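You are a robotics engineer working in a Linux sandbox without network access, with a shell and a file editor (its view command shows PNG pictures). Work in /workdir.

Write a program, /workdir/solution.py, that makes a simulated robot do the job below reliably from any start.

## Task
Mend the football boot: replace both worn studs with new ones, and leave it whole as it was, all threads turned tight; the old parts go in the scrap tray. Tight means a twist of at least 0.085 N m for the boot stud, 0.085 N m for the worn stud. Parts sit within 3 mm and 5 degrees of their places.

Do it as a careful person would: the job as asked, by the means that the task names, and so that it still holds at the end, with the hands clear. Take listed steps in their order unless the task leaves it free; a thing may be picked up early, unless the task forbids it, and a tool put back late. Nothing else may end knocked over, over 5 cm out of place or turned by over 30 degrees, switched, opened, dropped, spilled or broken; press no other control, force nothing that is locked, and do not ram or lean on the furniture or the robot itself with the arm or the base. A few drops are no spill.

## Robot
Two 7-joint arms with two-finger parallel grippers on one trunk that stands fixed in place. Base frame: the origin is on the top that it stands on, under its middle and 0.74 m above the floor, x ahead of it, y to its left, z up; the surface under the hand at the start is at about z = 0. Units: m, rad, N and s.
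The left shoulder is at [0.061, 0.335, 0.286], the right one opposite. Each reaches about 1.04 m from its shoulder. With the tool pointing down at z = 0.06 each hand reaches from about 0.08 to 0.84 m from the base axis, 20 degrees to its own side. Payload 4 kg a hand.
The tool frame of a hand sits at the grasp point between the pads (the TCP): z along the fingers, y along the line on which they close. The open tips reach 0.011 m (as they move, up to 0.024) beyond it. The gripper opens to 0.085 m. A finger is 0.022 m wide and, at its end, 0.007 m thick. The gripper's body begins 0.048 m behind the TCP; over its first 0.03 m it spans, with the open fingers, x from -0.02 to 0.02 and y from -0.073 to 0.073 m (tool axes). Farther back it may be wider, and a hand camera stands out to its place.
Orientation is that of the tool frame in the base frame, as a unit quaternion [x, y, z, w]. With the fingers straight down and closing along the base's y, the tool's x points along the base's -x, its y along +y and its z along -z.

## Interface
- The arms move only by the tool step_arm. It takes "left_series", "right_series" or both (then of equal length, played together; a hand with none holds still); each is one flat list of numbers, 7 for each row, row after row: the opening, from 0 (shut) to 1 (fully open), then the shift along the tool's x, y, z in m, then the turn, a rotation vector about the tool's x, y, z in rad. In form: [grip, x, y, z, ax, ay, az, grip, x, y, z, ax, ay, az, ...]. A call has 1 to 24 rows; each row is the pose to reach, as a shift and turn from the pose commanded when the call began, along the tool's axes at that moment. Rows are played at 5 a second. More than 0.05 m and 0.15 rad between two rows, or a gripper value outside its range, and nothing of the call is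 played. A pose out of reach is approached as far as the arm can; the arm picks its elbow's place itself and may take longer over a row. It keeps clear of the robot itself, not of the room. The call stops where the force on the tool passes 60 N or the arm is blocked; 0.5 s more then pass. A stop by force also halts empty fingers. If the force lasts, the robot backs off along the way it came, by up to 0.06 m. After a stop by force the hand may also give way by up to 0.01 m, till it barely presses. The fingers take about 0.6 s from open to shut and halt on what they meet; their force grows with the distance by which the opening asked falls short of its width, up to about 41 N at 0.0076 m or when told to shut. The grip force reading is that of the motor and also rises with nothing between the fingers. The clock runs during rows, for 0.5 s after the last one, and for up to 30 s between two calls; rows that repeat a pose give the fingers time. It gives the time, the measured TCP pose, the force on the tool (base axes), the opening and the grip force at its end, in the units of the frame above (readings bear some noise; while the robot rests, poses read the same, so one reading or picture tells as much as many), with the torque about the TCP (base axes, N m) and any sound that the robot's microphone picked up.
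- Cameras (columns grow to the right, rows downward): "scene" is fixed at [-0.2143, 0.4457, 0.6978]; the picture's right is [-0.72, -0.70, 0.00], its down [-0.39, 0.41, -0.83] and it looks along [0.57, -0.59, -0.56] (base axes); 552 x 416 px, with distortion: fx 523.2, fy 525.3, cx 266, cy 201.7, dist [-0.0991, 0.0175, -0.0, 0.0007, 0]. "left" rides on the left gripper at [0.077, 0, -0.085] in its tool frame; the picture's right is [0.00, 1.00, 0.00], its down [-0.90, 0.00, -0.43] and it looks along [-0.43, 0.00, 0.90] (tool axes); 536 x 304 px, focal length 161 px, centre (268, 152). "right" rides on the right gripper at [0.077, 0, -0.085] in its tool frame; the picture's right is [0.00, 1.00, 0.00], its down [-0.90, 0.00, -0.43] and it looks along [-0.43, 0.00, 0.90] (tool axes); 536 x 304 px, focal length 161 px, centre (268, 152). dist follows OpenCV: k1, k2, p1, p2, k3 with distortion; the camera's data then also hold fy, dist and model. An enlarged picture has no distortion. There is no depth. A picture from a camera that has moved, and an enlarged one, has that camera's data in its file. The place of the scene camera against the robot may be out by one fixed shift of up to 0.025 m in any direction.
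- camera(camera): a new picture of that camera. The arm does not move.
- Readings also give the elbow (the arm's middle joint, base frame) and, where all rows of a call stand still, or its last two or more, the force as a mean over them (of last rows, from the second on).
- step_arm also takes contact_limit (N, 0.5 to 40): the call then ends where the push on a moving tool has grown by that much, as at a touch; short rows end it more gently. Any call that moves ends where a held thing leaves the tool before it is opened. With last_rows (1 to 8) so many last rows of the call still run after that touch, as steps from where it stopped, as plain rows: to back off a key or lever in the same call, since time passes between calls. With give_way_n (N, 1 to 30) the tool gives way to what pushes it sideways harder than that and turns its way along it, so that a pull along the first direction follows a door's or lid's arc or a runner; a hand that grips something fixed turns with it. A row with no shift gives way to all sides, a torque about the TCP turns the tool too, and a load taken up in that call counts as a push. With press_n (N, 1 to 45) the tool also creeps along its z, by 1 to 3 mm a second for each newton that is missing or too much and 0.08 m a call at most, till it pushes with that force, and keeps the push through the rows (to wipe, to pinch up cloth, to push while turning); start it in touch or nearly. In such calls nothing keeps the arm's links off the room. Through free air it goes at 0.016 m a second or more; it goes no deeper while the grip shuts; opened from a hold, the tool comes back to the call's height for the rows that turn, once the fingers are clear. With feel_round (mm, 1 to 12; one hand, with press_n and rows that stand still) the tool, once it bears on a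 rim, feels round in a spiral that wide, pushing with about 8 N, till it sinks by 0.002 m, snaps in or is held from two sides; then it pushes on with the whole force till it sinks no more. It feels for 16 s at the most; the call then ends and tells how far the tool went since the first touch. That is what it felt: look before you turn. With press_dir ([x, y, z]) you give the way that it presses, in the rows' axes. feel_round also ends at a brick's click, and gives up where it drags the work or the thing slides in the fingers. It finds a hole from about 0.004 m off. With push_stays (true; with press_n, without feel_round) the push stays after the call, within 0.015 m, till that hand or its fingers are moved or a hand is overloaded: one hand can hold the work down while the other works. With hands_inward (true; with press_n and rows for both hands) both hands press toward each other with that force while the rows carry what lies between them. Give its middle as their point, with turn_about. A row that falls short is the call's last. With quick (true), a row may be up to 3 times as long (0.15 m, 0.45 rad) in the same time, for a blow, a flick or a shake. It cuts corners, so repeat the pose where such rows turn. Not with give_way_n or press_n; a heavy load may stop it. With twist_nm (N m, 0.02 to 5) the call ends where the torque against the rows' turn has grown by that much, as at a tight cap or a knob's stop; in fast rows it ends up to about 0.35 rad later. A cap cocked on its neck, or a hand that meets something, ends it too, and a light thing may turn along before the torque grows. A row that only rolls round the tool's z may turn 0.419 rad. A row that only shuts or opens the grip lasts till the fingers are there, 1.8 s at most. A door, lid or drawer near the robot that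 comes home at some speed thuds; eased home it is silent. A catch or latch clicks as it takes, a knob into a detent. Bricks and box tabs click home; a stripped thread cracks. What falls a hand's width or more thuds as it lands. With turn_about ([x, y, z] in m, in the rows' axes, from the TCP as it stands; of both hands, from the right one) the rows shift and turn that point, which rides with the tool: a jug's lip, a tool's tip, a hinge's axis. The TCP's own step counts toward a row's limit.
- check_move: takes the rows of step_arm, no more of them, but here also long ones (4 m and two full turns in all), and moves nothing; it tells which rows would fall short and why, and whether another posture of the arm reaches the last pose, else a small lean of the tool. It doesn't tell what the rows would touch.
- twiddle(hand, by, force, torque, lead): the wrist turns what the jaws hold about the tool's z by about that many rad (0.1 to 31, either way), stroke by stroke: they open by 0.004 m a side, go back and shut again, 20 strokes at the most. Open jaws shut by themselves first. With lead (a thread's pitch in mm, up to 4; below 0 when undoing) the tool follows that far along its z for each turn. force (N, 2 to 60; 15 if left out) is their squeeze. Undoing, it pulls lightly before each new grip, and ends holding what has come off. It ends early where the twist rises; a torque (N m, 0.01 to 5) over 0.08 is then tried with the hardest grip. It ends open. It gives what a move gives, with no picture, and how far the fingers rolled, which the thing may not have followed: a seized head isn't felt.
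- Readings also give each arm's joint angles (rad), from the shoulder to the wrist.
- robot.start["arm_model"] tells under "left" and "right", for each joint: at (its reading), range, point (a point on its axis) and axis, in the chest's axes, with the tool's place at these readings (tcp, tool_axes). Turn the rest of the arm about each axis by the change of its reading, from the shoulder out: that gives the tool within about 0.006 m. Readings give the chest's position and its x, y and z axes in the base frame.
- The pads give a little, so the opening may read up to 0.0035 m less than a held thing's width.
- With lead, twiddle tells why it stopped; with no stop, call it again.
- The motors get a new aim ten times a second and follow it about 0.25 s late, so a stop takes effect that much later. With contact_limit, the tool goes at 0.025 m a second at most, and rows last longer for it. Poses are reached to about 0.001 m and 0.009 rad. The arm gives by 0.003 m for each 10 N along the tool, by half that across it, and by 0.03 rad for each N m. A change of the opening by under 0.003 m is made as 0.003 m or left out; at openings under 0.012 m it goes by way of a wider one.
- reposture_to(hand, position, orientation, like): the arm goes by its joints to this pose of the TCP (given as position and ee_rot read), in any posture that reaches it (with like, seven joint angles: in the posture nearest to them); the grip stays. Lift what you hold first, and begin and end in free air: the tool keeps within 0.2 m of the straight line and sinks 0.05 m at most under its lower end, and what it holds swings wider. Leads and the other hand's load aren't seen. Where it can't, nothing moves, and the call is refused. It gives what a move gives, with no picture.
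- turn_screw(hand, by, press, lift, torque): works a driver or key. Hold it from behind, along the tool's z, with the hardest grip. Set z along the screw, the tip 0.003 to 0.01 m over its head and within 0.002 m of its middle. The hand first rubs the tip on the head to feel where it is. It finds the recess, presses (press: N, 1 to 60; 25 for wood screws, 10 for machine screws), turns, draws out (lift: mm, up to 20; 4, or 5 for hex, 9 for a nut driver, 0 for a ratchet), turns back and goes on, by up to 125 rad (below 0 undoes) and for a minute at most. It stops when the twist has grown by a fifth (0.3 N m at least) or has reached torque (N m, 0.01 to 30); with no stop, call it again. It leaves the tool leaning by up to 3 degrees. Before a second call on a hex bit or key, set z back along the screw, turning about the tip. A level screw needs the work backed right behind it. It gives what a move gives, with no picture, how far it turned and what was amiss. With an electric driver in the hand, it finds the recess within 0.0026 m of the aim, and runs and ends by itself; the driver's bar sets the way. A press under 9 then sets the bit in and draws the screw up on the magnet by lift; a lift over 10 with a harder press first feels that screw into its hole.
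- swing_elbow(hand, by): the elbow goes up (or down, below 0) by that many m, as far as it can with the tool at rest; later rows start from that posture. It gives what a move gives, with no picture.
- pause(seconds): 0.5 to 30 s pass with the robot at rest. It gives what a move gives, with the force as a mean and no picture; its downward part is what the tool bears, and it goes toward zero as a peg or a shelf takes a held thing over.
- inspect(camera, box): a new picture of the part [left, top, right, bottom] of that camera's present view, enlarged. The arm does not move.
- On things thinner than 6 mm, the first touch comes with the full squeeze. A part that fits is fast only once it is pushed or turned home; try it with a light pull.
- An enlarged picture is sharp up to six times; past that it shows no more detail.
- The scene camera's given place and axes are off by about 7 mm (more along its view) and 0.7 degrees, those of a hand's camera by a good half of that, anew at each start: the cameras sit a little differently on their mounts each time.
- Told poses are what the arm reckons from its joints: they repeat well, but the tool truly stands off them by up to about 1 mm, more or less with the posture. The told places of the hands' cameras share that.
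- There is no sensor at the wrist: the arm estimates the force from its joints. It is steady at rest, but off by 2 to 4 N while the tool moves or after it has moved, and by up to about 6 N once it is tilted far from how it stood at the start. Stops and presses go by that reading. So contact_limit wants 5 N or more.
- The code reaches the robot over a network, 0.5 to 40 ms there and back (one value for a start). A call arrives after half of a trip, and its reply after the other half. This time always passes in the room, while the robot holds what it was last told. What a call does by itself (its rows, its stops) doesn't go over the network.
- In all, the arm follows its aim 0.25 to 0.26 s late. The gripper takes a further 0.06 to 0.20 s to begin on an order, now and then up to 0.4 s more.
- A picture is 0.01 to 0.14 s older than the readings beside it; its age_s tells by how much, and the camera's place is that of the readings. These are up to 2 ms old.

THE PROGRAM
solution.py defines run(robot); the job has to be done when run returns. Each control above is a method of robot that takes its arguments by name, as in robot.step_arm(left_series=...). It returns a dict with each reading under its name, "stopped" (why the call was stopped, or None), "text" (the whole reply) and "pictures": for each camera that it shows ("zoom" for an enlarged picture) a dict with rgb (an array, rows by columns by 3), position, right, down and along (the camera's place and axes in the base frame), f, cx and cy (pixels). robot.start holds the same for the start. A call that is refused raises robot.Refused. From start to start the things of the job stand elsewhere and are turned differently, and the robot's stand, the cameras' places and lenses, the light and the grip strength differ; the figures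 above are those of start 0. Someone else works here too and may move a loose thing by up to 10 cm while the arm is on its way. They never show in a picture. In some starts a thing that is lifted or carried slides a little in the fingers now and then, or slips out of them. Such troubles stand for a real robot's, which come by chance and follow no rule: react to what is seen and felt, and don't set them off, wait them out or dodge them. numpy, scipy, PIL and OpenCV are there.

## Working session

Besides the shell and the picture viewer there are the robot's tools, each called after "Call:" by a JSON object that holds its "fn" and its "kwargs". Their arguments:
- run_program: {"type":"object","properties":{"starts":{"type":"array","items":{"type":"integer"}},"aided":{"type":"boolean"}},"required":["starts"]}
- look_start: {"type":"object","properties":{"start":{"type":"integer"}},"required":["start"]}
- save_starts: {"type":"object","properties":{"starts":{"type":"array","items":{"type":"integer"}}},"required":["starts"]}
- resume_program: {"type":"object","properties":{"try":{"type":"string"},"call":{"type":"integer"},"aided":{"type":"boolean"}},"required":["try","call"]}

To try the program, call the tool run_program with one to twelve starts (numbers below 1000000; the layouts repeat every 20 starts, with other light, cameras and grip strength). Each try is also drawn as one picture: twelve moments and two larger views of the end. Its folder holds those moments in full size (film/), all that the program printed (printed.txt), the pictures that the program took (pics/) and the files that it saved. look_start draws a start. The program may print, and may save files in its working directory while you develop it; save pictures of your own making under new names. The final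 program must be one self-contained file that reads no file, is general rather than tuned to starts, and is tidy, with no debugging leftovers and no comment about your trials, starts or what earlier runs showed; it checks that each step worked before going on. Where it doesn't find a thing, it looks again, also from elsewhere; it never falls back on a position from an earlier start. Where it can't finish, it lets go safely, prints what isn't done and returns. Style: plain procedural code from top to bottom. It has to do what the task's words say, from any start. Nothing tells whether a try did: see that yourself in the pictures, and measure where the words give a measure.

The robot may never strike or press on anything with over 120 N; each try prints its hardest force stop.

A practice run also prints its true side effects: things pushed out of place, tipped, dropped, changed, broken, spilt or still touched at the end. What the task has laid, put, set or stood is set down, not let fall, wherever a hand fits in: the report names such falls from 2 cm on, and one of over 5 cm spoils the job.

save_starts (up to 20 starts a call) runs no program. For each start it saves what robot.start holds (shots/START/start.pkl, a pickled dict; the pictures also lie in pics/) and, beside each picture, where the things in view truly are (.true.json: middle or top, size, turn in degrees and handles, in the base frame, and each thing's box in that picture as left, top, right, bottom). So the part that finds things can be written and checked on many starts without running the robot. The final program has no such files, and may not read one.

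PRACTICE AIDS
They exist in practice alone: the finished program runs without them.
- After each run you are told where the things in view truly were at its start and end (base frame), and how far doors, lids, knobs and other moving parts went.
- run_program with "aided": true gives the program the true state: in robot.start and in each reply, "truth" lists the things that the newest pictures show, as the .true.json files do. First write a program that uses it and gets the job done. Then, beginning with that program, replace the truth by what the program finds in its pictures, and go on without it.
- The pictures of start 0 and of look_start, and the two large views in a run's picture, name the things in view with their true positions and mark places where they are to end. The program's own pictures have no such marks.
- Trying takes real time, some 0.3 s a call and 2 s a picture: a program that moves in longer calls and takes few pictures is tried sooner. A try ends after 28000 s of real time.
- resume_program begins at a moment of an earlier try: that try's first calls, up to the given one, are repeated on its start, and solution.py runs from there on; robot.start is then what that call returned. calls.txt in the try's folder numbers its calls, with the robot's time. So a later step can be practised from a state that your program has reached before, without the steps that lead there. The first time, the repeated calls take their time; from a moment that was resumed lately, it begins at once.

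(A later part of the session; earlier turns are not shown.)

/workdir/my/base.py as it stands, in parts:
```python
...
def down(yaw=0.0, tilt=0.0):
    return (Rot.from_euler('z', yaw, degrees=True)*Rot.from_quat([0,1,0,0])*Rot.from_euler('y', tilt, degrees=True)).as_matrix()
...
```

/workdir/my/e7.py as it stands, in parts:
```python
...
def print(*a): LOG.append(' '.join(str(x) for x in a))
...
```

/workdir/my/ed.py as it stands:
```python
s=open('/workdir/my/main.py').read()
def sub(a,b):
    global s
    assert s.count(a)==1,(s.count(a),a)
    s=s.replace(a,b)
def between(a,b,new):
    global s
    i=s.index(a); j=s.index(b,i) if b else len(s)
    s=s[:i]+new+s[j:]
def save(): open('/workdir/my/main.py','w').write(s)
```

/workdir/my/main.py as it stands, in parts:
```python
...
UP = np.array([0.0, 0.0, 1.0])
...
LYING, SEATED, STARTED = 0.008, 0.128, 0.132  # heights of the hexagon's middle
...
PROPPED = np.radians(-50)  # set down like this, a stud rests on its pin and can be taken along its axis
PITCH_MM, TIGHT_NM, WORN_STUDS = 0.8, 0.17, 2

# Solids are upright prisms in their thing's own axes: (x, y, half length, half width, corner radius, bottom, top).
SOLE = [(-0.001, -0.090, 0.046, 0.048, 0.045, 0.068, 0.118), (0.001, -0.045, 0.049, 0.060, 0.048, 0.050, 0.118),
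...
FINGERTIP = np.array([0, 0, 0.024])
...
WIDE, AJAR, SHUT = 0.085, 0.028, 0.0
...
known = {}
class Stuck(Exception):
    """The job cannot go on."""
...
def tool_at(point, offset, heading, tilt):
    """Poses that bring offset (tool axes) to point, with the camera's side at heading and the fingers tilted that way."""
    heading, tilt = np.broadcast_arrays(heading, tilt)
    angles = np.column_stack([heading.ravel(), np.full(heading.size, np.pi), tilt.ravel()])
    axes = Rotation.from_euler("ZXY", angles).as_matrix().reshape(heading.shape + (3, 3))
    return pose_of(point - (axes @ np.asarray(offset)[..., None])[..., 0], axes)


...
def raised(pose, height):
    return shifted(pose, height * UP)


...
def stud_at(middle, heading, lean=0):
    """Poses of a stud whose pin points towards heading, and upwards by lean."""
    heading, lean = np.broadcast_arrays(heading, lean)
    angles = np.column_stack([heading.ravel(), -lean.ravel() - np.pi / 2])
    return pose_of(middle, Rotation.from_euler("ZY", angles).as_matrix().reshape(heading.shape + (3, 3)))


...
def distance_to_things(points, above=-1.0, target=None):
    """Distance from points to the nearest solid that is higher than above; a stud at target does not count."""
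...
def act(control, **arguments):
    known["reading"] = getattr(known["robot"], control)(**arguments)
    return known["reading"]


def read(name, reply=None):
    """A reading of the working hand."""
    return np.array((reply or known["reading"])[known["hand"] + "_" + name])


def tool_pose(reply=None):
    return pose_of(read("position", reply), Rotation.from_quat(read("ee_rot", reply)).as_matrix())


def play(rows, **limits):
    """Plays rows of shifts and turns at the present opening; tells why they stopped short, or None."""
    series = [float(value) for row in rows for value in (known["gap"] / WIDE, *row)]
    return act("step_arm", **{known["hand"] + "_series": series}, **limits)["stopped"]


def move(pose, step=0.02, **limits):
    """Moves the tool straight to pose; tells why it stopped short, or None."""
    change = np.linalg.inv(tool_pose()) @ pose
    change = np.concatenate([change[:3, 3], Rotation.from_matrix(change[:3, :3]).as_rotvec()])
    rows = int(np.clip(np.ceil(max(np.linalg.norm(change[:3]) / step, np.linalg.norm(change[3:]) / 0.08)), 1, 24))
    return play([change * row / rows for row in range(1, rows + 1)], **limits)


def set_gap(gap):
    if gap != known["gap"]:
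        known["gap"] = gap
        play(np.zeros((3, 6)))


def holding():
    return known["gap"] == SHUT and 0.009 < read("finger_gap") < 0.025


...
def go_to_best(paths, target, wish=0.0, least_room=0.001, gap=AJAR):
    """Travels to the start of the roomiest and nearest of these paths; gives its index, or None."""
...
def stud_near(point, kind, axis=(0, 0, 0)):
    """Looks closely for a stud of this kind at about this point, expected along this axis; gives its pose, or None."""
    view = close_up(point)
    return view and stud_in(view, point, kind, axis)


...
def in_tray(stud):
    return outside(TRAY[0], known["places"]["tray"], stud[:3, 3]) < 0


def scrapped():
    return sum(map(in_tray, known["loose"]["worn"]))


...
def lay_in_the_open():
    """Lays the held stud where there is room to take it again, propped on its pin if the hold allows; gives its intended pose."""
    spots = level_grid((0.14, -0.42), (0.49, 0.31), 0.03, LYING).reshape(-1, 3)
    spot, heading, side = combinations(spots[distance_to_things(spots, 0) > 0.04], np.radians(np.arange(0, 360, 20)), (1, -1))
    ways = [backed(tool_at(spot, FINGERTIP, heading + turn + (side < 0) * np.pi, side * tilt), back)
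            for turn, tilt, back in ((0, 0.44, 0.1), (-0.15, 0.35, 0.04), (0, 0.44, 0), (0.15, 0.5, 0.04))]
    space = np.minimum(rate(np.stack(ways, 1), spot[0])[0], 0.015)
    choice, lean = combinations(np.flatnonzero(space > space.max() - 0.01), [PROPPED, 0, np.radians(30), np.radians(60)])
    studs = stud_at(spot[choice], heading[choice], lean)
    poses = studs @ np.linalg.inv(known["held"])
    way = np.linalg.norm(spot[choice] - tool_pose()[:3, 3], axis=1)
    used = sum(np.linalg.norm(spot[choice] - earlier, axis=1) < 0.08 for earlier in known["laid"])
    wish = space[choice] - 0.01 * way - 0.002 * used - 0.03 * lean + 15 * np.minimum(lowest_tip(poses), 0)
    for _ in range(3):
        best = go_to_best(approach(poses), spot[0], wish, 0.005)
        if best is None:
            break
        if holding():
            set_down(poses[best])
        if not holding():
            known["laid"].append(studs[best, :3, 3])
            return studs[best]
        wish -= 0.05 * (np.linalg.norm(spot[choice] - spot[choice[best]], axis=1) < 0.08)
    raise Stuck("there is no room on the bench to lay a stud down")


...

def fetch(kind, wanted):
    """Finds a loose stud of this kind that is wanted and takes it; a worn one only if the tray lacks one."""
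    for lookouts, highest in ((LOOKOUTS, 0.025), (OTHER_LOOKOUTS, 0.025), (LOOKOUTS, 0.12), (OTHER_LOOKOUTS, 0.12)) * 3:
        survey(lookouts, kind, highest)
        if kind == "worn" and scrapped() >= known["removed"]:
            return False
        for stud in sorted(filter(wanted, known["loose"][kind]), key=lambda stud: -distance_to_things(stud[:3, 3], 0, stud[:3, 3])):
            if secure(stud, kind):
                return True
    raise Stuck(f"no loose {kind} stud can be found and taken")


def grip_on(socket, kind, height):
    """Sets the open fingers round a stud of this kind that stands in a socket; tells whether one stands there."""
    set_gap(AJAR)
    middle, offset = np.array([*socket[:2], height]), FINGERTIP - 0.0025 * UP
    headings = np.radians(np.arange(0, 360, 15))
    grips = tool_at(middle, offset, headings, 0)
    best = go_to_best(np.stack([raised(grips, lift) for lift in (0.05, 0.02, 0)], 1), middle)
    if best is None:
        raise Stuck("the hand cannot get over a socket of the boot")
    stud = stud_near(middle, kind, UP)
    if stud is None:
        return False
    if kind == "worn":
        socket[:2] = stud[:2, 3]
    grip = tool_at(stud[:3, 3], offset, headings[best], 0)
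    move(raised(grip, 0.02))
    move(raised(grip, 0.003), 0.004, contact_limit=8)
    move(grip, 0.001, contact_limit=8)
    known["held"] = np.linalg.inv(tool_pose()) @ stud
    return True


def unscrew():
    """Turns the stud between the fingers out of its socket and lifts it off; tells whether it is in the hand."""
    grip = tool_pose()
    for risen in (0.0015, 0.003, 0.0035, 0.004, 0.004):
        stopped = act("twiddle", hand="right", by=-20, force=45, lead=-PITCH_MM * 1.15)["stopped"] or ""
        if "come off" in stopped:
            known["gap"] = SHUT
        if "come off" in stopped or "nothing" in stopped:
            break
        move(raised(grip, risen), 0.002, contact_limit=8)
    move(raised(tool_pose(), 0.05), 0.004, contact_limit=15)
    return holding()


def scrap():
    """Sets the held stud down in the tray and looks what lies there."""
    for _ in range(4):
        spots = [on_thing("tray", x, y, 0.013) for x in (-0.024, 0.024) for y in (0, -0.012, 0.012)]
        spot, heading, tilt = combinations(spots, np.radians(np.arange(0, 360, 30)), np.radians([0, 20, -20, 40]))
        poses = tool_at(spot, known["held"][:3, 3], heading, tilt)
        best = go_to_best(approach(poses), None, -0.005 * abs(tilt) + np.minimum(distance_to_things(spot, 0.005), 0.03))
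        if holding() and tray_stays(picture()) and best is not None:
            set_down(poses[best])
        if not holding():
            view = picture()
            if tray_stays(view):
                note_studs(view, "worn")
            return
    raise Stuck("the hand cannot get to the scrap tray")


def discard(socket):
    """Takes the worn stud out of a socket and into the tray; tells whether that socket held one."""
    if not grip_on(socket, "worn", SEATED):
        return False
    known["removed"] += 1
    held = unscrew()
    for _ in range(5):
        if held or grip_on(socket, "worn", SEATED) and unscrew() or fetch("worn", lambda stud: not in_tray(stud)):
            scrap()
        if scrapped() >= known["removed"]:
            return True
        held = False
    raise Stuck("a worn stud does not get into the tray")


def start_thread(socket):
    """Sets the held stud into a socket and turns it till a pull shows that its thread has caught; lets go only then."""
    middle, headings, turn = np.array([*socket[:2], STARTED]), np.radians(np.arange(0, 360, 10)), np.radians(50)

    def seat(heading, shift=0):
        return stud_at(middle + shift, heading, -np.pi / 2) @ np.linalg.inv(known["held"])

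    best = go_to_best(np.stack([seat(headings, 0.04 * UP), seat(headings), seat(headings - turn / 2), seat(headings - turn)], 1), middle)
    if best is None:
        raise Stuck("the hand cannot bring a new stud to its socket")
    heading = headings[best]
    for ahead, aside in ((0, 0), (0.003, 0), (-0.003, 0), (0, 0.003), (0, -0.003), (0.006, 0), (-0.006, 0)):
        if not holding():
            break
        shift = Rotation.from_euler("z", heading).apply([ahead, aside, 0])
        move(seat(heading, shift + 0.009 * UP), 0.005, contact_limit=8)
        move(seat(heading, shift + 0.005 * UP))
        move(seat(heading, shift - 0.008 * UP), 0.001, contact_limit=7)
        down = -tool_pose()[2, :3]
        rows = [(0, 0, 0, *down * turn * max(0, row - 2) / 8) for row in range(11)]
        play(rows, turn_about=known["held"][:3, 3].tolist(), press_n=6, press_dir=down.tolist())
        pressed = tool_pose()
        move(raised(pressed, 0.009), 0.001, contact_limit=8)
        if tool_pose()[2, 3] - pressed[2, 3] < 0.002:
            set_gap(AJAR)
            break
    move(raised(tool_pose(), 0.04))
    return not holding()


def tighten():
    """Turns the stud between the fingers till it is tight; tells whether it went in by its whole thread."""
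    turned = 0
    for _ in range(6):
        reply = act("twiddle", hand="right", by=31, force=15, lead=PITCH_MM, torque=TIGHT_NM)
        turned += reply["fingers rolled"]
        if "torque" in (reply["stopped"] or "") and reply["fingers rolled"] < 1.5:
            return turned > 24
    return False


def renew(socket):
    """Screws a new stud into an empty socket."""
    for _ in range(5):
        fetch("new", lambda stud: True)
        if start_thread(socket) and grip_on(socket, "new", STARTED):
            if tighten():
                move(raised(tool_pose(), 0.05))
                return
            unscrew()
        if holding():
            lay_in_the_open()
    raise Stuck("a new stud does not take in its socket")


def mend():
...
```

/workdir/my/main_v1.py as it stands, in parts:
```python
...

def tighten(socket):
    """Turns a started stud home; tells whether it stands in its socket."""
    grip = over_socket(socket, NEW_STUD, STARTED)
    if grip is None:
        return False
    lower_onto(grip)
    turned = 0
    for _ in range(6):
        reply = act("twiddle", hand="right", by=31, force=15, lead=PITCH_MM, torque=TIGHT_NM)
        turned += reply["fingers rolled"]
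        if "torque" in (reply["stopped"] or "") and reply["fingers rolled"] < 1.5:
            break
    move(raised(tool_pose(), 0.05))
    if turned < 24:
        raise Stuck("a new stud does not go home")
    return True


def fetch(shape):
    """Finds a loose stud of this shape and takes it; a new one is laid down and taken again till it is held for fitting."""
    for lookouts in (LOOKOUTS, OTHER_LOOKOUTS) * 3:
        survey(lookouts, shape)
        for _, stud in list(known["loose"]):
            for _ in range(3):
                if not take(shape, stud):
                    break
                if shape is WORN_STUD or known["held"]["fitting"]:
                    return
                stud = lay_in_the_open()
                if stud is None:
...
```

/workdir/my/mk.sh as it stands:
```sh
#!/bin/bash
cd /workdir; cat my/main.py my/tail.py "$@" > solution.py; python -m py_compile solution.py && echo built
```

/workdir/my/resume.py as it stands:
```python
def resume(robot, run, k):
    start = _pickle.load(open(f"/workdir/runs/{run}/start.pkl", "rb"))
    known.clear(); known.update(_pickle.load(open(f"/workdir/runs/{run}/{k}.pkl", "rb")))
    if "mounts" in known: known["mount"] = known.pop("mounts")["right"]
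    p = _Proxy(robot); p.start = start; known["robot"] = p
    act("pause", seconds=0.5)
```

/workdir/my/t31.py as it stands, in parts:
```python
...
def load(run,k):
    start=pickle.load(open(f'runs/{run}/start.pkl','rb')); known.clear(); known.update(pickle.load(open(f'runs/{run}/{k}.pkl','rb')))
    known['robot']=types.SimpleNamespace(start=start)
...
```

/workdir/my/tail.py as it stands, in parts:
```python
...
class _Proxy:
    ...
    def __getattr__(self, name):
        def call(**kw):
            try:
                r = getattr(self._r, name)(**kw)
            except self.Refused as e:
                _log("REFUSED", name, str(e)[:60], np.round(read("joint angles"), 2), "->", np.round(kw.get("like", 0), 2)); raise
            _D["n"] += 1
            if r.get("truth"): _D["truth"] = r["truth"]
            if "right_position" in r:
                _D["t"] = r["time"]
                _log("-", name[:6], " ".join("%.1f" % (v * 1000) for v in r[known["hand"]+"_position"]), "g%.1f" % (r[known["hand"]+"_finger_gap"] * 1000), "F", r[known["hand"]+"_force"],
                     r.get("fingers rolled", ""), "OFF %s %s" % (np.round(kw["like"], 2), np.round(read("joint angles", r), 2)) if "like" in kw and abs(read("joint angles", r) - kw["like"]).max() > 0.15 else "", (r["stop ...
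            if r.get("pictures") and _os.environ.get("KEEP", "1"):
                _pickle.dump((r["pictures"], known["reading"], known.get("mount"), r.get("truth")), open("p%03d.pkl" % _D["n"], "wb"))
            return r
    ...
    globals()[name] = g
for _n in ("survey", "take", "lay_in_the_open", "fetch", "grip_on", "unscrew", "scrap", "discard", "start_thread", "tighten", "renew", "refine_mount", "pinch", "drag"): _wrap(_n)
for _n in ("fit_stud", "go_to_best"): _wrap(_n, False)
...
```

View /workdir/runs/033_start95/film.png

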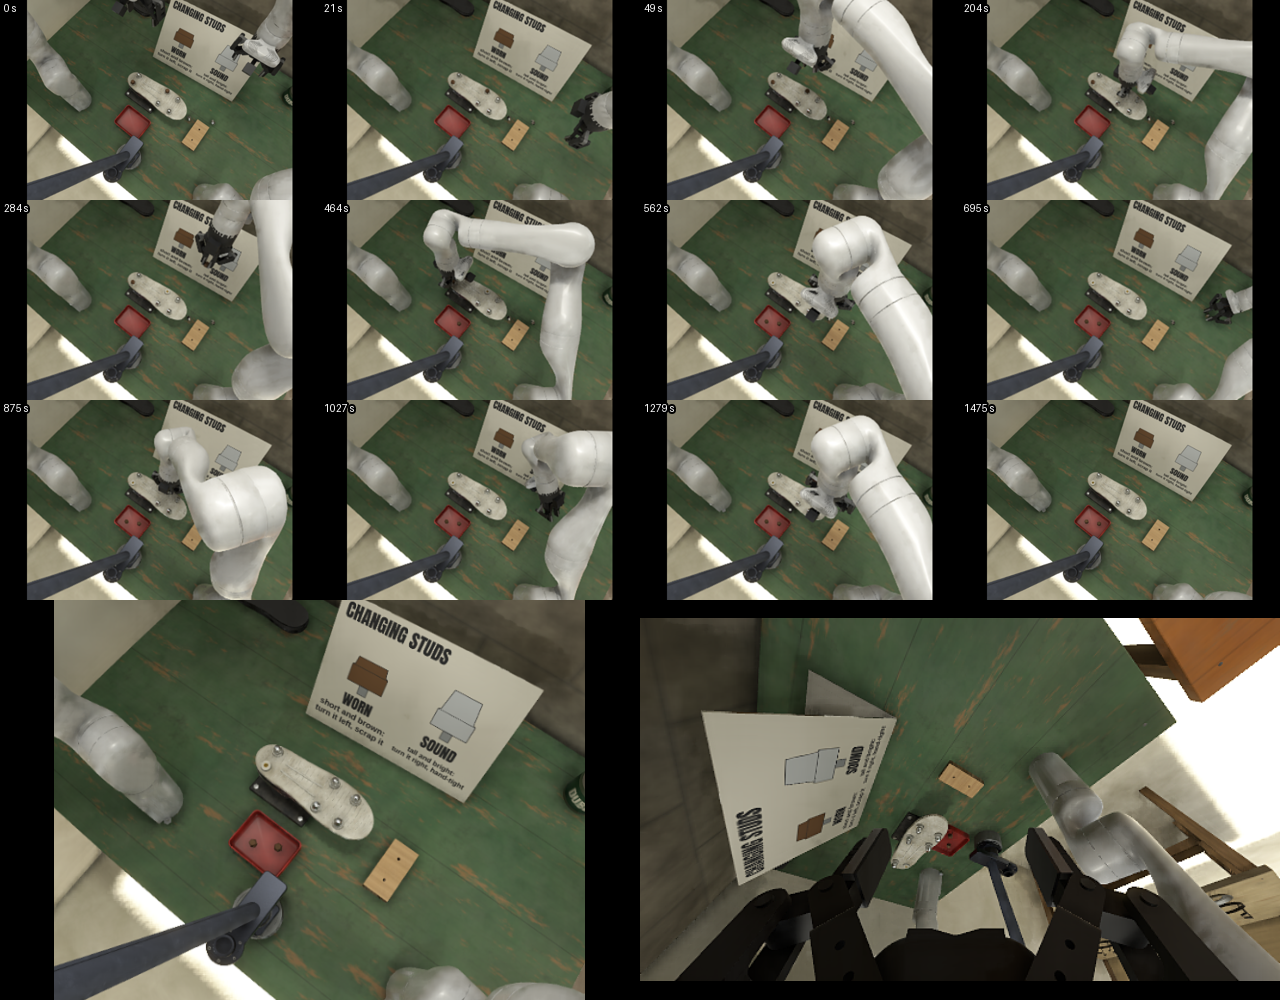

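```bash
cd /workdir; cat > my/x8.py <<'E'
def run(robot):
    s = robot.start
    print(s["text"][:1500])
    print(np.round(s["right_joint angles"], 2), s["right_ee_rot"])
    r = robot.twiddle(hand="right", by=-20, force=45, lead=-0.92)
    print(r["text"][:1800])
E
my/mk.sh my/x8.py; ls runs/033_start90/film; python - <<'E'
import pickle
d=pickle.load(open('/workdir/runs/033_start90/k081_unscrew.pkl','rb'))['reading']; print(d['text'][:900])
E
```

```text
built
00_0s.png
01_22s.png
02_43s.png
03_118s.png
04_253s.png
05_304s.png
06_509s.png
07_612s.png
08_762s.png
09_929s.png
10_1091s.png
11_1283s.png
time: 311.4
left_position: [0.4883, 0.3284, 0.9292]
left_ee_rot: [-0.292, 0.654, -0.288, 0.636]
left_force: [-0.1, 2.4, 0.8]
left_torque: [0.08, 0.25, -0.29]
left_finger_gap: 0.0852
left_gripper_force: 0.1
left_joint angles: [0.059, -0.204, 0.031, 0.909, 0.031, 0.892, 2.283]
left_elbow: [-0.025, 0.3399, 0.6981]
right_position: [0.2837, 0.1527, 0.1497]
right_ee_rot: [0.991, 0.131, 0.001, 0.002]
right_force: [-0.3, -0.8, -1.5]
right_torque: [0.19, -0.15, 0.07]
right_finger_gap: 0.0283
right_gripper_force: 0.1
right_joint angles: [1.136, 0.667, 0.0, 1.426, 0.003, 1.049, -0.874]
right_elbow: [0.174, -0.0961, 0.6161]
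right joints allow a turn about the tool's z of: [2.967, -4.712]
chest position: [-0.0, 0.0, 0.2857]
chest axes: [[1.0, 0.0, 0.0], [0.0, 1.0, 0.0], [0.0, 0.0, 1.0]]
```

Call:
{"fn": "resume_program", "kwargs": {"try": "033_start90", "call": 85, "aided": true}}

```text
start 90: the program ran to its end; ended at 465 s after 1 calls; force stops 1, the hardest at 68 N; side effects: none; picture: runs/034_start90/film.png
truly, at the start (base frame, m): boot stud middle [0.426, -0.077, 0.008], turned 120.0 degrees; boot stud middle [0.321, 0.154, 0.13], turned 180.0 degrees; boot stud middle [0.274, 0.022, 0.13], turned 180.0 degrees; boot stud middle [0.407, 0.11, 0.008], turned -84.0 degrees; boot stud middle [0.273, -0.031, 0.13], turned 180.0 degrees; boot stud middle [0.331, -0.031, 0.13], turned 180.0 degrees; worn stud middle [0.283, 0.154, 0.127], turned 180.0 degrees; worn stud middle [0.335, 0.022, 0.127], turned 180.0 degrees; scrap tin top [0.186, 0.162, 0.004], turned -95.0 degrees; stud holder middle [0.285, -0.165, 0.011], turned -90.0 degrees; scrap tray middle [0.186, 0.162, 0.014], turned -95.0 degrees; stud chart middle [0.634, 0.003, 0.133], turned -89.0 degrees
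truly, at the end (base frame, m): boot stud middle [0.426, -0.077, 0.008], turned 120.0 degrees; boot stud middle [0.321, 0.154, 0.13], turned 180.0 degrees; boot stud middle [0.274, 0.022, 0.13], turned 180.0 degrees; boot stud middle [0.407, 0.11, 0.008], turned -84.0 degrees; boot stud middle [0.273, -0.031, 0.13], turned 180.0 degrees; boot stud middle [0.331, -0.031, 0.13], turned 180.0 degrees; worn stud middle [0.283, 0.154, 0.131], turned -116.0 degrees; worn stud middle [0.198, 0.183, 0.013], turned 74.0 degrees; scrap tin top [0.186, 0.162, 0.004], turned -95.0 degrees; scrap tray middle [0.186, 0.162, 0.014], turned -95.0 degrees; stud holder middle [0.285, -0.165, 0.011], turned -90.0 degrees; stud chart middle [0.634, 0.003, 0.133], turned -89.0 degrees
time: 454.9
left_position: [0.4882, 0.3285, 0.9292]
left_ee_rot: [-0.293, 0.654, -0.288, 0.636]
left_force: [0.2, 2.2, 1.1]
left_torque: [0.08, 0.28, -0.27]
left_finger_gap: 0.0852
left_gripper_force: 0.0
left_joint angles: [0.061, -0.204, 0.033, 0.909, 0.031, 0.892, 2.283]
left_elbow: [-0.025, 0.3399, 0.6981]
right_position: [0.2832, 0.1525, 0.1544]
right_ee_rot: [0.83, -0.558, 0.006, -0.001]
right_force: [0.1, -0.7, -1.2]
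right_torque: [0.04, -0.06, -0.06]
right_finger_gap: 0.0268
right_gripper_force: 0.0
right_joint angles: [0.635, 1.511, -2.037, 1.4, 1.6, 2.049, 3.058]
right_elbow: [0.4061, -0.0928, 0.3161]
right hand out of reach, approached as far as the arm can: row 6 (row 6: joint 6, 7 at its end (1 is at the shoulder); short by 0.001 m and 0.122 rad)
right joints allow a turn about the tool's z of: [6.109, 0.0]
chest position: [-0.0, 0.0, 0.2857]
chest axes: [[1.0, 0.0, 0.0], [0.0, 1.0, 0.0], [0.0, 0.0, 1.0]]
[ 0.64  1.51 -2.04  1.4   1.6   2.05  3.06] [0.83, -0.558, 0.006, -0.001]
time: 464.6
left_position: [0.4884, 0.3281, 0.9292]
left_ee_rot: [-0.292, 0.654, -0.288, 0.636]
left_force: [0.0, 1.7, 1.8]
left_torque: [0.1, 0.32, -0.16]
left_finger_gap: 0.0852
left_gripper_force: 0.0
left_joint angles: [0.061, -0.204, 0.031, 0.909, 0.033, 0.892, 2.281]
left_elbow: [-0.0241, 0.3399, 0.6979]
right_position: [0.2986, 0.1349, 0.1431]
right_ee_rot: [0.6, 0.799, -0.029, 0.008]
right_force: [0.2, -1.2, -0.7]
right_torque: [0.13, 0.01, -0.01]
right_finger_gap: 0.0
right_gripper_force: 0.0
right_joint angles: [0.522, 1.279, -1.623, 1.374, 1.253, 1.721, -0.068]
right_elbow: [0.4141, -0.14, 0.4131]
chest position: [-0.0, 0.0, 0.2857]
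chest axes: [[1.0, 0.0, 0.0], [0.0, 1.0, 0.0], [0.0, 0.0, 1.0]]
stops so far: 1, the hardest at 68 N
stopped: the force on the tool passed its limit at 68 N (the readings are from after the stop); the commanded pose is now the measured one
fingers rolled: 0.0
strokes: 0
```

```bash
cd /workdir; python - <<'E'
import pickle,glob,numpy as np
np.set_printoptions(precision=2,suppress=True,linewidth=150)
for run in sorted(glob.glob('runs/03[1-3]_*')):
    ks=sorted(glob.glob(run+'/k*.pkl')); out=[]
    names=[k.split('/')[-1] for k in ks]
    for i,k in enumerate(ks):
        if 'unscrew' in k or 'tighten' in k:
            nxt=[x for x in ks[i+1:] if x.split('/')[-1][:4]!=k.split('/')[-1][:4]]
            if nxt:
                a,b=(pickle.load(open(x,'rb'))['reading']['right_joint angles'] for x in (k,nxt[0]))
                out.append('%s q7 %.1f>%.1f q3 %.2f'%(k.split('_')[-1][0],a[6],b[6],b[2]))
    print(run[5:],' | '.join(out))
E
```

```text
031_start65 u q7 2.0>3.0 q3 -1.67 | u q7 1.6>3.0 q3 -1.96 | t q7 -1.4>-0.5 q3 -0.05
031_start66 u q7 0.8>3.0 q3 -1.23 | u q7 2.2>2.9 q3 -0.92 | t q7 -0.2>-1.4 q3 0.45
031_start69 u q7 1.7>3.0 q3 -1.08 | u q7 1.2>2.9 q3 -1.30 | t q7 -1.4>-2.2 q3 0.49
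031_start70 u q7 1.7>0.2 q3 -0.28 | u q7 -0.9>3.0 q3 -1.09 | u q7 2.0>1.2 q3 -0.72 | u q7 0.6>3.0 q3 -1.43 | t q7 -1.4>-2.1 q3 0.45
031_start74 u q7 1.9>3.0 q3 -1.40 | u q7 2.0>2.9 q3 -1.06 | t q7 0.6>-0.9 q3 0.25
031_start75 u q7 1.9>2.9 q3 -1.12 | u q7 2.4>3.0 q3 -1.50 | t q7 1.4>-0.2 q3 -0.30
031_start77 u q7 1.7>3.0 q3 -1.51 | u q7 1.5>3.0 q3 -1.84 | t q7 1.7>-0.8 q3 0.03
031_start78 u q7 1.0>3.0 q3 -1.50 | u q7 2.0>3.0 q3 -1.18 | t q7 2.1>-2.4 q3 1.08
031_start91 u q7 2.0>3.0 q3 -1.19 | u q7 2.8>3.0 q3 -1.58 | t q7 -1.4>-2.1 q3 0.54
031_start93 u q7 0.7>3.0 q3 -1.57 | u q7 1.8>2.9 q3 -1.16 | t q7 -1.6>-0.9 q3 0.61
032_start70 u q7 1.7>0.2 q3 -0.25 | u q7 -0.9>3.0 q3 -1.08 | u q7 2.0>3.0 q3 -1.38
032_start73 u q7 2.0>3.0 q3 -1.48 | u q7 1.7>2.9 q3 -1.15
033_start82 u q7 1.8>2.9 q3 -1.65 | u q7 -0.7>3.0 q3 -2.04 | u q7 0.8>3.0 q3 -1.96 | t q7 -1.4>-0.8 q3 0.01
033_start85 u q7 1.8>2.9 q3 -1.64 | u q7 -1.5>3.0 q3 -2.04 | t q7 -1.1>0.0 q3 -0.15
033_start89 u q7 2.0>2.9 q3 -1.05 | u q7 -1.7>3.0 q3 -1.60 | u q7 2.7>3.0 q3 -1.44 | t q7 1.7>-0.1 q3 -0.16
033_start90 u q7 1.9>3.0 q3 -1.37 | u q7 -0.9>-0.0 q3 -1.59 | u q7 -1.1>2.9 q3 -1.11 | u q7 2.0>3.0 q3 -0.86 | t q7 -2.5>-1.4 q3 0.50
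033_start95 u q7 1.8>3.0 q3 -1.51 | u q7 -1.0>3.0 q3 -1.34 | u q7 1.7>3.0 q3 -1.08 | t q7 1.9>-0.7 q3 0.26 | t q7 -1.2>-1.2 q3 0.01 | u q7 -1.2>-1.2 q3 0.01
033_start98 u q7 1.0>3.0 q3 -1.48 | u q7 -1.4>0.1 q3 -1.64 | u q7 -1.1>3.0 q3 -1.23 | u q7 1.8>3.0 q3 -1.11 | t q7 1.8>-0.7 q3 0.43
```

```bash
cd /workdir; cat > my/x8.py <<'E'
def run(robot):
    resume(robot, "033_start90", "k081_unscrew")
    def show(tag, r):
        print(tag, r["time"], np.round(r["right_joint angles"], 2), np.round(np.array(r["right_position"]) * 1000, 1), "elbow", r["right_elbow"][2], r["right_finger_gap"], r.get("fingers rolled"), r.get("strokes"), r["stopped"])
    z0 = tool_pose()[2, 3]
    for i in range(10):
        turn = read("joint angles")[6] + 2.1
        n = int(abs(turn) / 0.4) + 1
        play([(0, 0, 0, 0, 0, turn * k / n) for k in range(1, n + 1)]); show("roll", known["reading"])
        r = act("twiddle", hand="right", by=-4.19, force=45, lead=-0.8); show("twid", r)
        if r["stopped"]: break
E
my/mk.sh my/resume.py my/x8.py
```

```text
built
```

Call:
{"fn": "resume_program", "kwargs": {"try": "033_start90", "call": 81, "aided": true}}

```text
start 90: the program ran to its end; ended at 446 s after 17 calls; force stops 0; side effects: worn stud is still touched; picture: runs/035_start90/film.png
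truly, at the start (base frame, m): boot stud middle [0.426, -0.077, 0.008], turned 120.0 degrees; boot stud middle [0.321, 0.154, 0.13], turned 180.0 degrees; boot stud middle [0.274, 0.022, 0.13], turned 180.0 degrees; boot stud middle [0.407, 0.11, 0.008], turned -84.0 degrees; boot stud middle [0.273, -0.031, 0.13], turned 180.0 degrees; boot stud middle [0.331, -0.031, 0.13], turned 180.0 degrees; worn stud middle [0.283, 0.154, 0.127], turned 180.0 degrees; worn stud middle [0.335, 0.022, 0.127], turned 180.0 degrees; scrap tin top [0.186, 0.162, 0.004], turned -95.0 degrees; stud holder middle [0.285, -0.165, 0.011], turned -90.0 degrees; scrap tray middle [0.186, 0.162, 0.014], turned -95.0 degrees; stud chart middle [0.634, 0.003, 0.133], turned -89.0 degrees
truly, at the end (base frame, m): boot stud middle [0.426, -0.077, 0.008], turned 120.0 degrees; boot stud middle [0.321, 0.154, 0.13], turned 180.0 degrees; boot stud middle [0.274, 0.022, 0.13], turned 180.0 degrees; boot stud middle [0.407, 0.11, 0.008], turned -84.0 degrees; boot stud middle [0.273, -0.031, 0.13], turned 180.0 degrees; boot stud middle [0.331, -0.031, 0.13], turned 180.0 degrees; worn stud middle [0.283, 0.154, 0.137], turned -70.0 degrees; worn stud middle [0.198, 0.183, 0.013], turned 74.0 degrees; scrap tin top [0.186, 0.162, 0.004], turned -95.0 degrees; scrap tray middle [0.186, 0.162, 0.014], turned -95.0 degrees; stud holder middle [0.285, -0.165, 0.011], turned -90.0 degrees; stud chart middle [0.634, 0.003, 0.133], turned -89.0 degrees
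roll 313.8 [ 1.66  0.83  0.98  1.45 -0.7   1.23 -1.56] [283.4 153.5 149.8] elbow 0.567 0.0283 None None None
twid 327.2 [ 1.02  0.68 -0.21  1.43  0.15  1.05  1.96] [282.  154.  150.4] elbow 0.6141 0.0248 -4.189 2 None
roll 331.2 [ 1.71  0.88  1.11  1.46 -0.8   1.3  -1.38] [281.5 154.1 150.2] elbow 0.5479 0.0281 None None None
twid 344.3 [ 1.08  0.67 -0.08  1.42  0.06  1.05  2.17] [285.  154.2 150.7] elbow 0.6162 0.0248 -4.189 2 None
roll 348.5 [ 1.78  1.06  1.43  1.46 -1.05  1.5  -1.3 ] [285.1 154.3 151. ] elbow 0.4861 0.0281 None None None
twid 361.5 [ 1.31  0.67  0.3   1.44 -0.21  1.06  2.3 ] [283.3 154.  151.6] elbow 0.614 0.0248 -4.189 2 None
roll 366.2 [ 1.79  1.11  1.5   1.46 -1.1   1.56 -1.48] [283.7 153.7 151.4] elbow 0.4689 0.0281 None None None
twid 379.3 [ 1.37  0.68  0.41  1.44 -0.29  1.08  2.15] [283.4 154.  152.3] elbow 0.6111 0.0248 -4.189 2 None
roll 383.7 [ 1.79  1.1   1.5   1.46 -1.1   1.56 -1.55] [283.5 154.4 152.3] elbow 0.4709 0.0281 None None None
twid 396.8 [ 1.37  0.68  0.4   1.44 -0.28  1.08  2.09] [283.6 154.1 152.7] elbow 0.611 0.0248 -4.189 2 None
roll 401.1 [ 1.77  1.02  1.37  1.46 -1.    1.46 -1.59] [283.5 154.3 152.8] elbow 0.501 0.0281 None None None
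twid 414.2 [ 1.27  0.66  0.23  1.43 -0.16  1.06  2.  ] [283.8 153.8 153.2] elbow 0.616 0.0248 -4.189 2 None
roll 418.4 [ 1.8   1.11  1.52  1.46 -1.11  1.57 -1.44] [283.3 153.8 153.9] elbow 0.4662 0.0281 None None None
twid 431.1 [ 1.39  0.68  0.43  1.44 -0.3   1.09  2.2 ] [282.9 153.9 154.1] elbow 0.6111 0.0248 -4.189 2 None
roll 435.6 [ 1.79  1.07  1.47  1.46 -1.07  1.53 -1.57] [282.8 154.4 154.5] elbow 0.4811 0.0281 None None None
twid 446.4 [ 1.35  0.66  0.36  1.43 -0.24  1.09  2.04] [283.2 153.6 159.9] elbow 0.6159 0.0161 -4.189 2 it has come off its thread and is still held
```

```bash
cd /workdir; for r in runs/03[013]_*; do awk '/> tighten/{p=1} p&&/twiddl/{printf "%s%s ", $13, ($14!=""?"T":"")} /< tighten/{p=0; printf "| "}' $r/log.txt; echo; done | head -24; grep -n "FAULT" runs/033_start95/log.txt;  awk '/FAULT drop/{c++} c>=2' runs/033_start95/log.txt | head -34 | cut -c1-170
```

```text
14.835 15.708 0.192T | 17.977 12.078T 0.017T | 
17.802 12.793T 0.401T | 13.614 15.708 1.239T | 
17.977 12.078T 0.017T | 17.977 12.235T 0.017T | 
17.977 12.427T 0.035T | 17.104 13.317T 0.017T | 
13.788 15.708 0.559T | 17.977 12.793T 0.017T | 
16.406 13.701T 0.017T | 
16.057 14.137T 0.017T | 14.835 15.045T 0.035T | 
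16.057 14.591T 0.035T | 14.661 15.708 0.035T | 
14.661 15.708 0.035T | 16.581 14.591T 0.017T | 
16.057 14.591T 0.017T | 14.312 15.708 0.663T | 
14.661 15.045T 0.035T | 13.788 15.708 1.065T | 
14.661 15.045T 0.035T | 15.184 15.202T 0.017T | 
16.93 13.683T 0.035T | 17.802 12.793T 0.017T | 
16.93 13.596T 0.017T | 13.788 15.533 1.065T | 
17.628 12.968T 0.017T | 17.977 12.741 0.209T | 
17.977 12.409T 0.017T | 17.628 13.247T 0.017T | 
14.835 15.045T 0.017T | 16.93 13.683T 0.017T | 
14.835 15.708 0.192T | 15.01 15.045T 0.035T | 
14.661 15.708 0.192T | 16.581 13.683T 0.017T | 
15.01 15.01T 0.035T | 17.453 11.868T 0.017T | 
17.802 13.247T 0.035T | 
13.788 15.708 1.065T | 17.802 11.903T 0.035T | 
17.977 12.968T 0.035T | 0.0T 0.0T 0.0T 0.0T 0.0T 0.0T | 
17.977 12.741 0.035T | 17.977 11.903T 0.017T | 
46: 34  253   FAULT tray
111: 88  506   FAULT drop
238:179  701   FAULT held
367:268 1046     FAULT drop
268 1046     FAULT drop
269 1048     - step_a 232.7 153.8 273.5 g0.0 F [-0.1, -0.6, -0.5]    heard=thud, thud
270 1050     - pause 232.7 153.8 273.5 g0.0 F [-0.2, -0.6, -0.5]   
271 1052     - step_a 232.5 153.6 314.4 g0.0 F [0.8, 0.1, -1.0]   
272 1053     - repost 232.7 153.9 193.1 g0.0 F [0.5, -0.1, 0.1]   
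272 1053    < go_to_best [0.2361 0.1551 0.1320] = 20 of 36 room 13 tool P(232.9 156.9 153.7 h150 l89) q [ 1.2  0.6 -0.   1.4  0.   1.1 -0.9]
273 1054    - step_a 232.6 153.6 233.7 g0.0 F [-0.7, -0.2, -0.7]   
273 1054   < start_thread = True 
273 1054   > grip_on [0.2361 0.1551 0.1280] new 0.132
274 1056    - step_a 232.6 153.6 233.8 g28.0 F [-0.7, -0.4, -0.6]   
275 1058     - repost 235.4 155.3 203.3 g28.0 F [-0.3, 0.3, 0.4]   
275 1058    < go_to_best [0.2361 0.1551 0.1320] = 0 of 24 room 18 tool P(236.1 155.1 153.5 h-180 l90) q [ 1.2  0.6  0.   1.4 -0.   1.2 -1.2]
276 1058    < fit_stud new [0.2361 0.1551 0.1320] = (P(244.9 155.7 132.0 h12 l-90),0.456)  like 0.66 0.08
277 1059    - step_a 246.0 155.2 173.6 g28.0 F [0.0, 0.1, -0.2]   
278 1060    - step_a 244.5 155.4 155.9 g28.0 F [-0.6, 0.2, 0.7]   
279 1061    - step_a 245.3 155.9 154.1 g28.0 F [-0.9, -0.4, 1.1]   
279 1061   < grip_on = True 
279 1061   > tighten
280 1064    - twiddl 245.2 155.9 154.1 g0.0 F [-0.8, -0.3, 1.0] 0.0  the jaws are shut, and hold nothing
281 1066    - twiddl 245.3 155.9 154.1 g0.0 F [-0.8, -0.4, 1.0] 0.0  the jaws are shut, and hold nothing
282 1068    - twiddl 245.2 155.9 154.1 g0.0 F [-0.8, -0.4, 1.0] 0.0  the jaws are shut, and hold nothing
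283 1070    - twiddl 245.3 155.9 154.1 g0.0 F [-0.8, -0.4, 1.0] 0.0  the jaws are shut, and hold nothing
284 1072    - twiddl 245.3 155.9 154.1 g0.0 F [-0.8, -0.5, 0.9] 0.0  the jaws are shut, and hold nothing
285 1074    - twiddl 245.3 155.9 154.1 g0.0 F [-0.7, -0.4, 1.0] 0.0  the jaws are shut, and hold nothing
285 1074   < tighten = False 
285 1074   > unscrew
286 1076    - twiddl 245.3 155.9 154.1 g0.0 F [-0.8, -0.4, 1.1] 0.0  the jaws are shut, and hold nothing
287 1079    - step_a 244.8 156.3 205.0 g28.0 F [-0.1, -0.2, -1.0]   
287 1079   < unscrew = False 
287 1079   > fetch new .
287 1079    > survey . new 0.025
288 1089      - repost 230.2 -80.7 339.9 g28.0 F [1.2, 0.6, -1.1]   
288 1089     < go_to_best None = 0 of 1 room 133 tool P(230.0 -80.0 340.0 h-0 l85) q [ 0.9 -0.  -0.1  1.8  0.1  1.3  2.1]
289 1091     - step_a 230.0 -80.2 339.9 g85.3 F [0.9, -0.2, 0.0]   
```

```bash
cd /workdir; cp my/main.py my/main_v5.py; python - <<'E'
exec(open('my/ed.py').read())
between('def grip_on(','def scrap():','''def grip_on(socket, kind, height):
    """Sets the open fingers round a stud of this kind that stands in a socket; gives its pose, or None if there is none."""
    set_gap(AJAR)
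    middle, offset = np.array([*socket[:2], height]), FINGERTIP - 0.0025 * UP
    headings = np.radians(np.arange(0, 360, 15))
    grips = tool_at(middle, offset, headings, 0)
    best = go_to_best(np.stack([raised(grips, lift) for lift in (0.05, 0.02, 0)], 1), middle)
    if best is None:
        raise Stuck("the hand cannot get over a socket of the boot")
    stud = stud_near(middle, kind, UP)
    if stud is not None:
        grip = tool_at(stud[:3, 3], offset, headings[best], 0)
        move(raised(grip, 0.02))
        move(raised(grip, 0.003), 0.004, contact_limit=8)
        move(grip, 0.001, contact_limit=8)
        known["held"] = np.linalg.inv(tool_pose()) @ stud
    return stud


def stroke(way, **how):
    """Gives the stud between the open fingers half a turn in (way 1) or out (-1); gives why that ended early, and the roll.

    The hand first rolls back so that the wrist works in the middle of its range; at its ends the elbow would swing down.
    """
    sixths = round((read("joint angles")[6] - 1.4 * way) / (np.pi / 3))
    stopped = play([(0, 0, 0, 0, 0, roll) for roll in np.linspace(0, sixths * np.pi / 3, 3 * abs(sixths) + 1)])
    if stopped:
        return stopped, 0
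    reply = act("twiddle", hand="right", by=way * np.pi, lead=way * PITCH_MM, **how)
    return reply["stopped"] or "", reply["fingers rolled"]


def unscrew():
    """Turns the stud between the fingers out of its socket and lifts it off; tells whether it is in the hand."""
    for _ in range(MOST_STROKES):
        stopped, _ = stroke(-1, force=45)
        if stopped:
            break
    if "come off" in stopped:
        known["gap"] = SHUT
    move(raised(tool_pose(), 0.05), 0.004, contact_limit=15)
    return holding()


''')
between('def discard(','def start_thread(','''def discard(socket):
    """Takes the worn stud out of a socket and into the tray; tells whether that socket held one."""
    stud = grip_on(socket, "worn", SEATED)
    if stud is None:
        return False
    socket[:2] = stud[:2, 3]
    known["removed"] += 1
    for _ in range(5):
        if stud is not None and unscrew() or stud is None and fetch("worn", lambda stud: not in_tray(stud)):
            scrap()
        if scrapped() >= known["removed"]:
            return True
        stud = grip_on(socket, "worn", SEATED)
    raise Stuck("a worn stud does not get into the tray")


''')
sub('''    """Sets the held stud into a socket and turns it till a pull shows that its thread has caught; lets go only then."""
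''','''    """Sets the held stud into a socket and turns it; tells whether a pull shows its thread caught, and lets go only then."""
''')
sub('''    heading = headings[best]
    for ahead''','''    heading, caught = headings[best], False
    for ahead''')
sub('''        if not holding():
            break
        shift = Rotation''','''        if caught or not holding():
            break
        shift = Rotation''')
sub('''        if tool_pose()[2, 3] - pressed[2, 3] < 0.002:
            set_gap(AJAR)
            break
    move(raised(tool_pose(), 0.04))
    return not holding()
''','''        caught = tool_pose()[2, 3] - pressed[2, 3] < 0.002
    set_gap(AJAR if caught else SHUT)
    move(raised(tool_pose(), 0.04))
    return caught
''')
between('def tighten():','def renew(','''def tighten():
    """Turns the stud between the fingers till it twice withstands the torque; tells whether it went in by its whole thread."""
    turned, firm = 0, False
    for _ in range(MOST_STROKES):
        stopped, rolled = stroke(1, force=15, torque=TIGHT_NM)
        turned += rolled
        if "torque" in stopped and firm and rolled < 0.5:
            return turned > LEAST_THREAD
        firm = "torque" in stopped
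        if stopped and not firm:
            break
    return False


''')
sub('''        if start_thread(socket) and grip_on(socket, "new", STARTED):
''','''        if start_thread(socket) and grip_on(socket, "new", STARTED) is not None:
''')
sub('''PITCH_MM, TIGHT_NM, WORN_STUDS = 0.8, 0.17, 2
''','''PITCH_MM, TIGHT_NM, WORN_STUDS = 0.8, 0.17, 2
LEAST_THREAD, MOST_STROKES = 24, 18  # the turn that a stud makes before it seats, and the half turns that it may take
''')
save()
E
sed -n '/^def start_thread/,/^def mend/p' my/main.py
```

```text
def start_thread(socket):
    """Sets the held stud into a socket and turns it; tells whether a pull shows its thread caught, and lets go only then."""
    middle, headings, turn = np.array([*socket[:2], STARTED]), np.radians(np.arange(0, 360, 10)), np.radians(50)

    def seat(heading, shift=0):
        return stud_at(middle + shift, heading, -np.pi / 2) @ np.linalg.inv(known["held"])

    best = go_to_best(np.stack([seat(headings, 0.04 * UP), seat(headings), seat(headings - turn / 2), seat(headings - turn)], 1), middle)
    if best is None:
        raise Stuck("the hand cannot bring a new stud to its socket")
    heading, caught = headings[best], False
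    for ahead, aside in ((0, 0), (0.003, 0), (-0.003, 0), (0, 0.003), (0, -0.003), (0.006, 0), (-0.006, 0)):
        if caught or not holding():
            break
        shift = Rotation.from_euler("z", heading).apply([ahead, aside, 0])
        move(seat(heading, shift + 0.009 * UP), 0.005, contact_limit=8)
        move(seat(heading, shift + 0.005 * UP))
        move(seat(heading, shift - 0.008 * UP), 0.001, contact_limit=7)
        down = -tool_pose()[2, :3]
        rows = [(0, 0, 0, *down * turn * max(0, row - 2) / 8) for row in range(11)]
        play(rows, turn_about=known["held"][:3, 3].tolist(), press_n=6, press_dir=down.tolist())
        pressed = tool_pose()
        move(raised(pressed, 0.009), 0.001, contact_limit=8)
        caught = tool_pose()[2, 3] - pressed[2, 3] < 0.002
    set_gap(AJAR if caught else SHUT)
    move(raised(tool_pose(), 0.04))
    return caught


def tighten():
    """Turns the stud between the fingers till it twice withstands the torque; tells whether it went in by its whole thread."""
    turned, firm = 0, False
    for _ in range(MOST_STROKES):
        stopped, rolled = stroke(1, force=15, torque=TIGHT_NM)
        turned += rolled
        if "torque" in stopped and firm and rolled < 0.5:
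            return turned > LEAST_THREAD
        firm = "torque" in stopped
        if stopped and not firm:
            break
    return False


def renew(socket):
    """Screws a new stud into an empty socket."""
    for _ in range(5):
        fetch("new", lambda stud: True)
        if start_thread(socket) and grip_on(socket, "new", STARTED) is not None:
            if tighten():
                move(raised(tool_pose(), 0.05))
                return
            unscrew()
        if holding():
            lay_in_the_open()
    raise Stuck("a new stud does not take in its socket")


def mend():
```

```bash
cd /workdir; python - <<'E'
exec(open('my/ed.py').read())
between('def grip_on(','def scrap():','''def hover_over(socket):
    """Brings the open fingers over a socket, pointing down."""
    set_gap(AJAR)
    grips = tool_at(socket, FINGERTIP, np.radians(np.arange(0, 360, 15)), 0)
    if go_to_best(np.stack([raised(grips, lift) for lift in (0.048, 0.02, -0.002)], 1), socket) is None:
        raise Stuck("the hand cannot get over a socket of the boot")


def worn_stud_in(socket):
    """Looks for a worn stud in a socket, from a second side if need be; gives its pose, or None."""
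    hover_over(socket)
    stud = stud_near(socket, "worn", UP)
    if stud is None:
        roll(2 if read("joint angles")[6] > 0 else -2)
        stud = stud_near(socket, "worn", UP)
    return stud


def lower_round(socket, height):
    """From over a socket, lowers the open fingers round the stud in it, whose hexagon is at this height."""
    middle, heading = np.array([*socket[:2], height]), np.arctan2(*tool_pose()[1::-1, 0])
    grip = tool_at(middle, FINGERTIP - 0.0025 * UP, heading, 0)
    move(raised(grip, 0.02))
    move(raised(grip, 0.003), 0.004, contact_limit=8)
    move(grip, 0.001, contact_limit=8)
    known["held"] = np.linalg.inv(tool_pose()) @ stud_at(middle, heading, -np.pi / 2)


def stroke(way, **how):
    """Gives the stud between the open fingers half a turn in (way 1) or out (-1); gives why that ended early, and the turn.

    The hand first rolls back so that the wrist works in the middle of its range; at its ends the elbow would swing down.
    """
    stopped = roll(round((read("joint angles")[6] - 1.4 * way) / (np.pi / 3)))
    if stopped:
        return stopped, 0
    reply = act("twiddle", hand="right", by=way * np.pi, lead=way * PITCH_MM, **how)
    return reply["stopped"] or "", reply["fingers rolled"]


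def unscrew(socket):
    """From over a socket, turns the stud out of it and lifts it off; tells whether it is in the hand."""
    lower_round(socket, SEATED)
    for _ in range(MOST_STROKES):
        stopped, _ = stroke(-1, force=45)
        if stopped:
            break
    if "come off" in stopped:
        known["gap"] = SHUT
    move(raised(tool_pose(), 0.05), 0.004, contact_limit=15)
    return holding()


''')
sub('''def holding():''','''def roll(sixths):
    """Rolls the hand about its fingers by so many sixths of a turn; tells why it stopped short, or None."""
    return play([(0, 0, 0, 0, 0, turn) for turn in np.linspace(0, sixths * np.pi / 3, 3 * abs(sixths) + 1)])


def holding():''')
between('def discard(','def start_thread(','''def discard(socket):
    """Takes the worn stud out of a socket and into the tray; tells whether that socket held one."""
    stud = worn_stud_in(socket)
    if stud is None:
        return False
    socket[:2] = stud[:2, 3]
    known["removed"] += 1
    for _ in range(5):
        held = fetch("worn") if stud is None else unscrew(socket)
        if held:
            scrap()
        if scrapped() >= known["removed"]:
            return True
        stud = worn_stud_in(socket)
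    raise Stuck("a worn stud does not get into the tray")


''')
between('def tighten():','def mend(','''def tighten(socket):
    """Turns a started stud till it twice withstands the torque; tells whether it did so after going in by its whole thread."""
    hover_over(socket)
    lower_round(socket, STARTED)
    turned, firm = 0, 0
    for _ in range(MOST_STROKES):
        stopped, rolled = stroke(1, force=15, torque=TIGHT_NM)
        turned += rolled
        firm = 0 if "torque" not in stopped else firm + 1 if rolled < 0.5 else 1
        if firm == 2 or stopped and not firm:
            break
    move(raised(tool_pose(), 0.05))
    return firm == 2 and turned > LEAST_THREAD


def renew(socket):
    """Screws a new stud into an empty socket; one that does not take is laid down and tried afresh."""
    for _ in range(5):
        fetch("new")
        if start_thread(socket):
            if tighten(socket):
                return
            unscrew(socket)
        if holding():
            lay_in_the_open()
    raise Stuck("a new stud does not take in its socket")


''')
sub('''def fetch(kind, wanted):
    """Finds a loose stud of this kind that is wanted and takes it; a worn one only if the tray lacks one."""
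''','''def fetch(kind):
    """Finds a loose stud of this kind and takes it, a worn one only if the tray lacks one; tells whether it holds one."""
''')
sub('''        for stud in sorted(filter(wanted, known["loose"][kind]), key=lambda stud: -distance_to_things(stud[:3, 3], 0, stud[:3, 3])):
''','''        studs = [stud for stud in known["loose"][kind] if kind == "new" or not in_tray(stud)]
        for stud in sorted(studs, key=lambda stud: -distance_to_things(stud[:3, 3], 0, stud[:3, 3])):
''')
save()
E
sed -i 's/"fetch", "grip_on", "unscrew"/"fetch", "worn_stud_in", "unscrew"/' my/tail.py
sed -i 's/r.get("fingers rolled", ""), "OFF/r.get("fingers rolled", ""), "el%.2f" % r["right_elbow"][2] if name == "twiddle" else "", "OFF/' my/tail.py
my/mk.sh
```

```text
built
```

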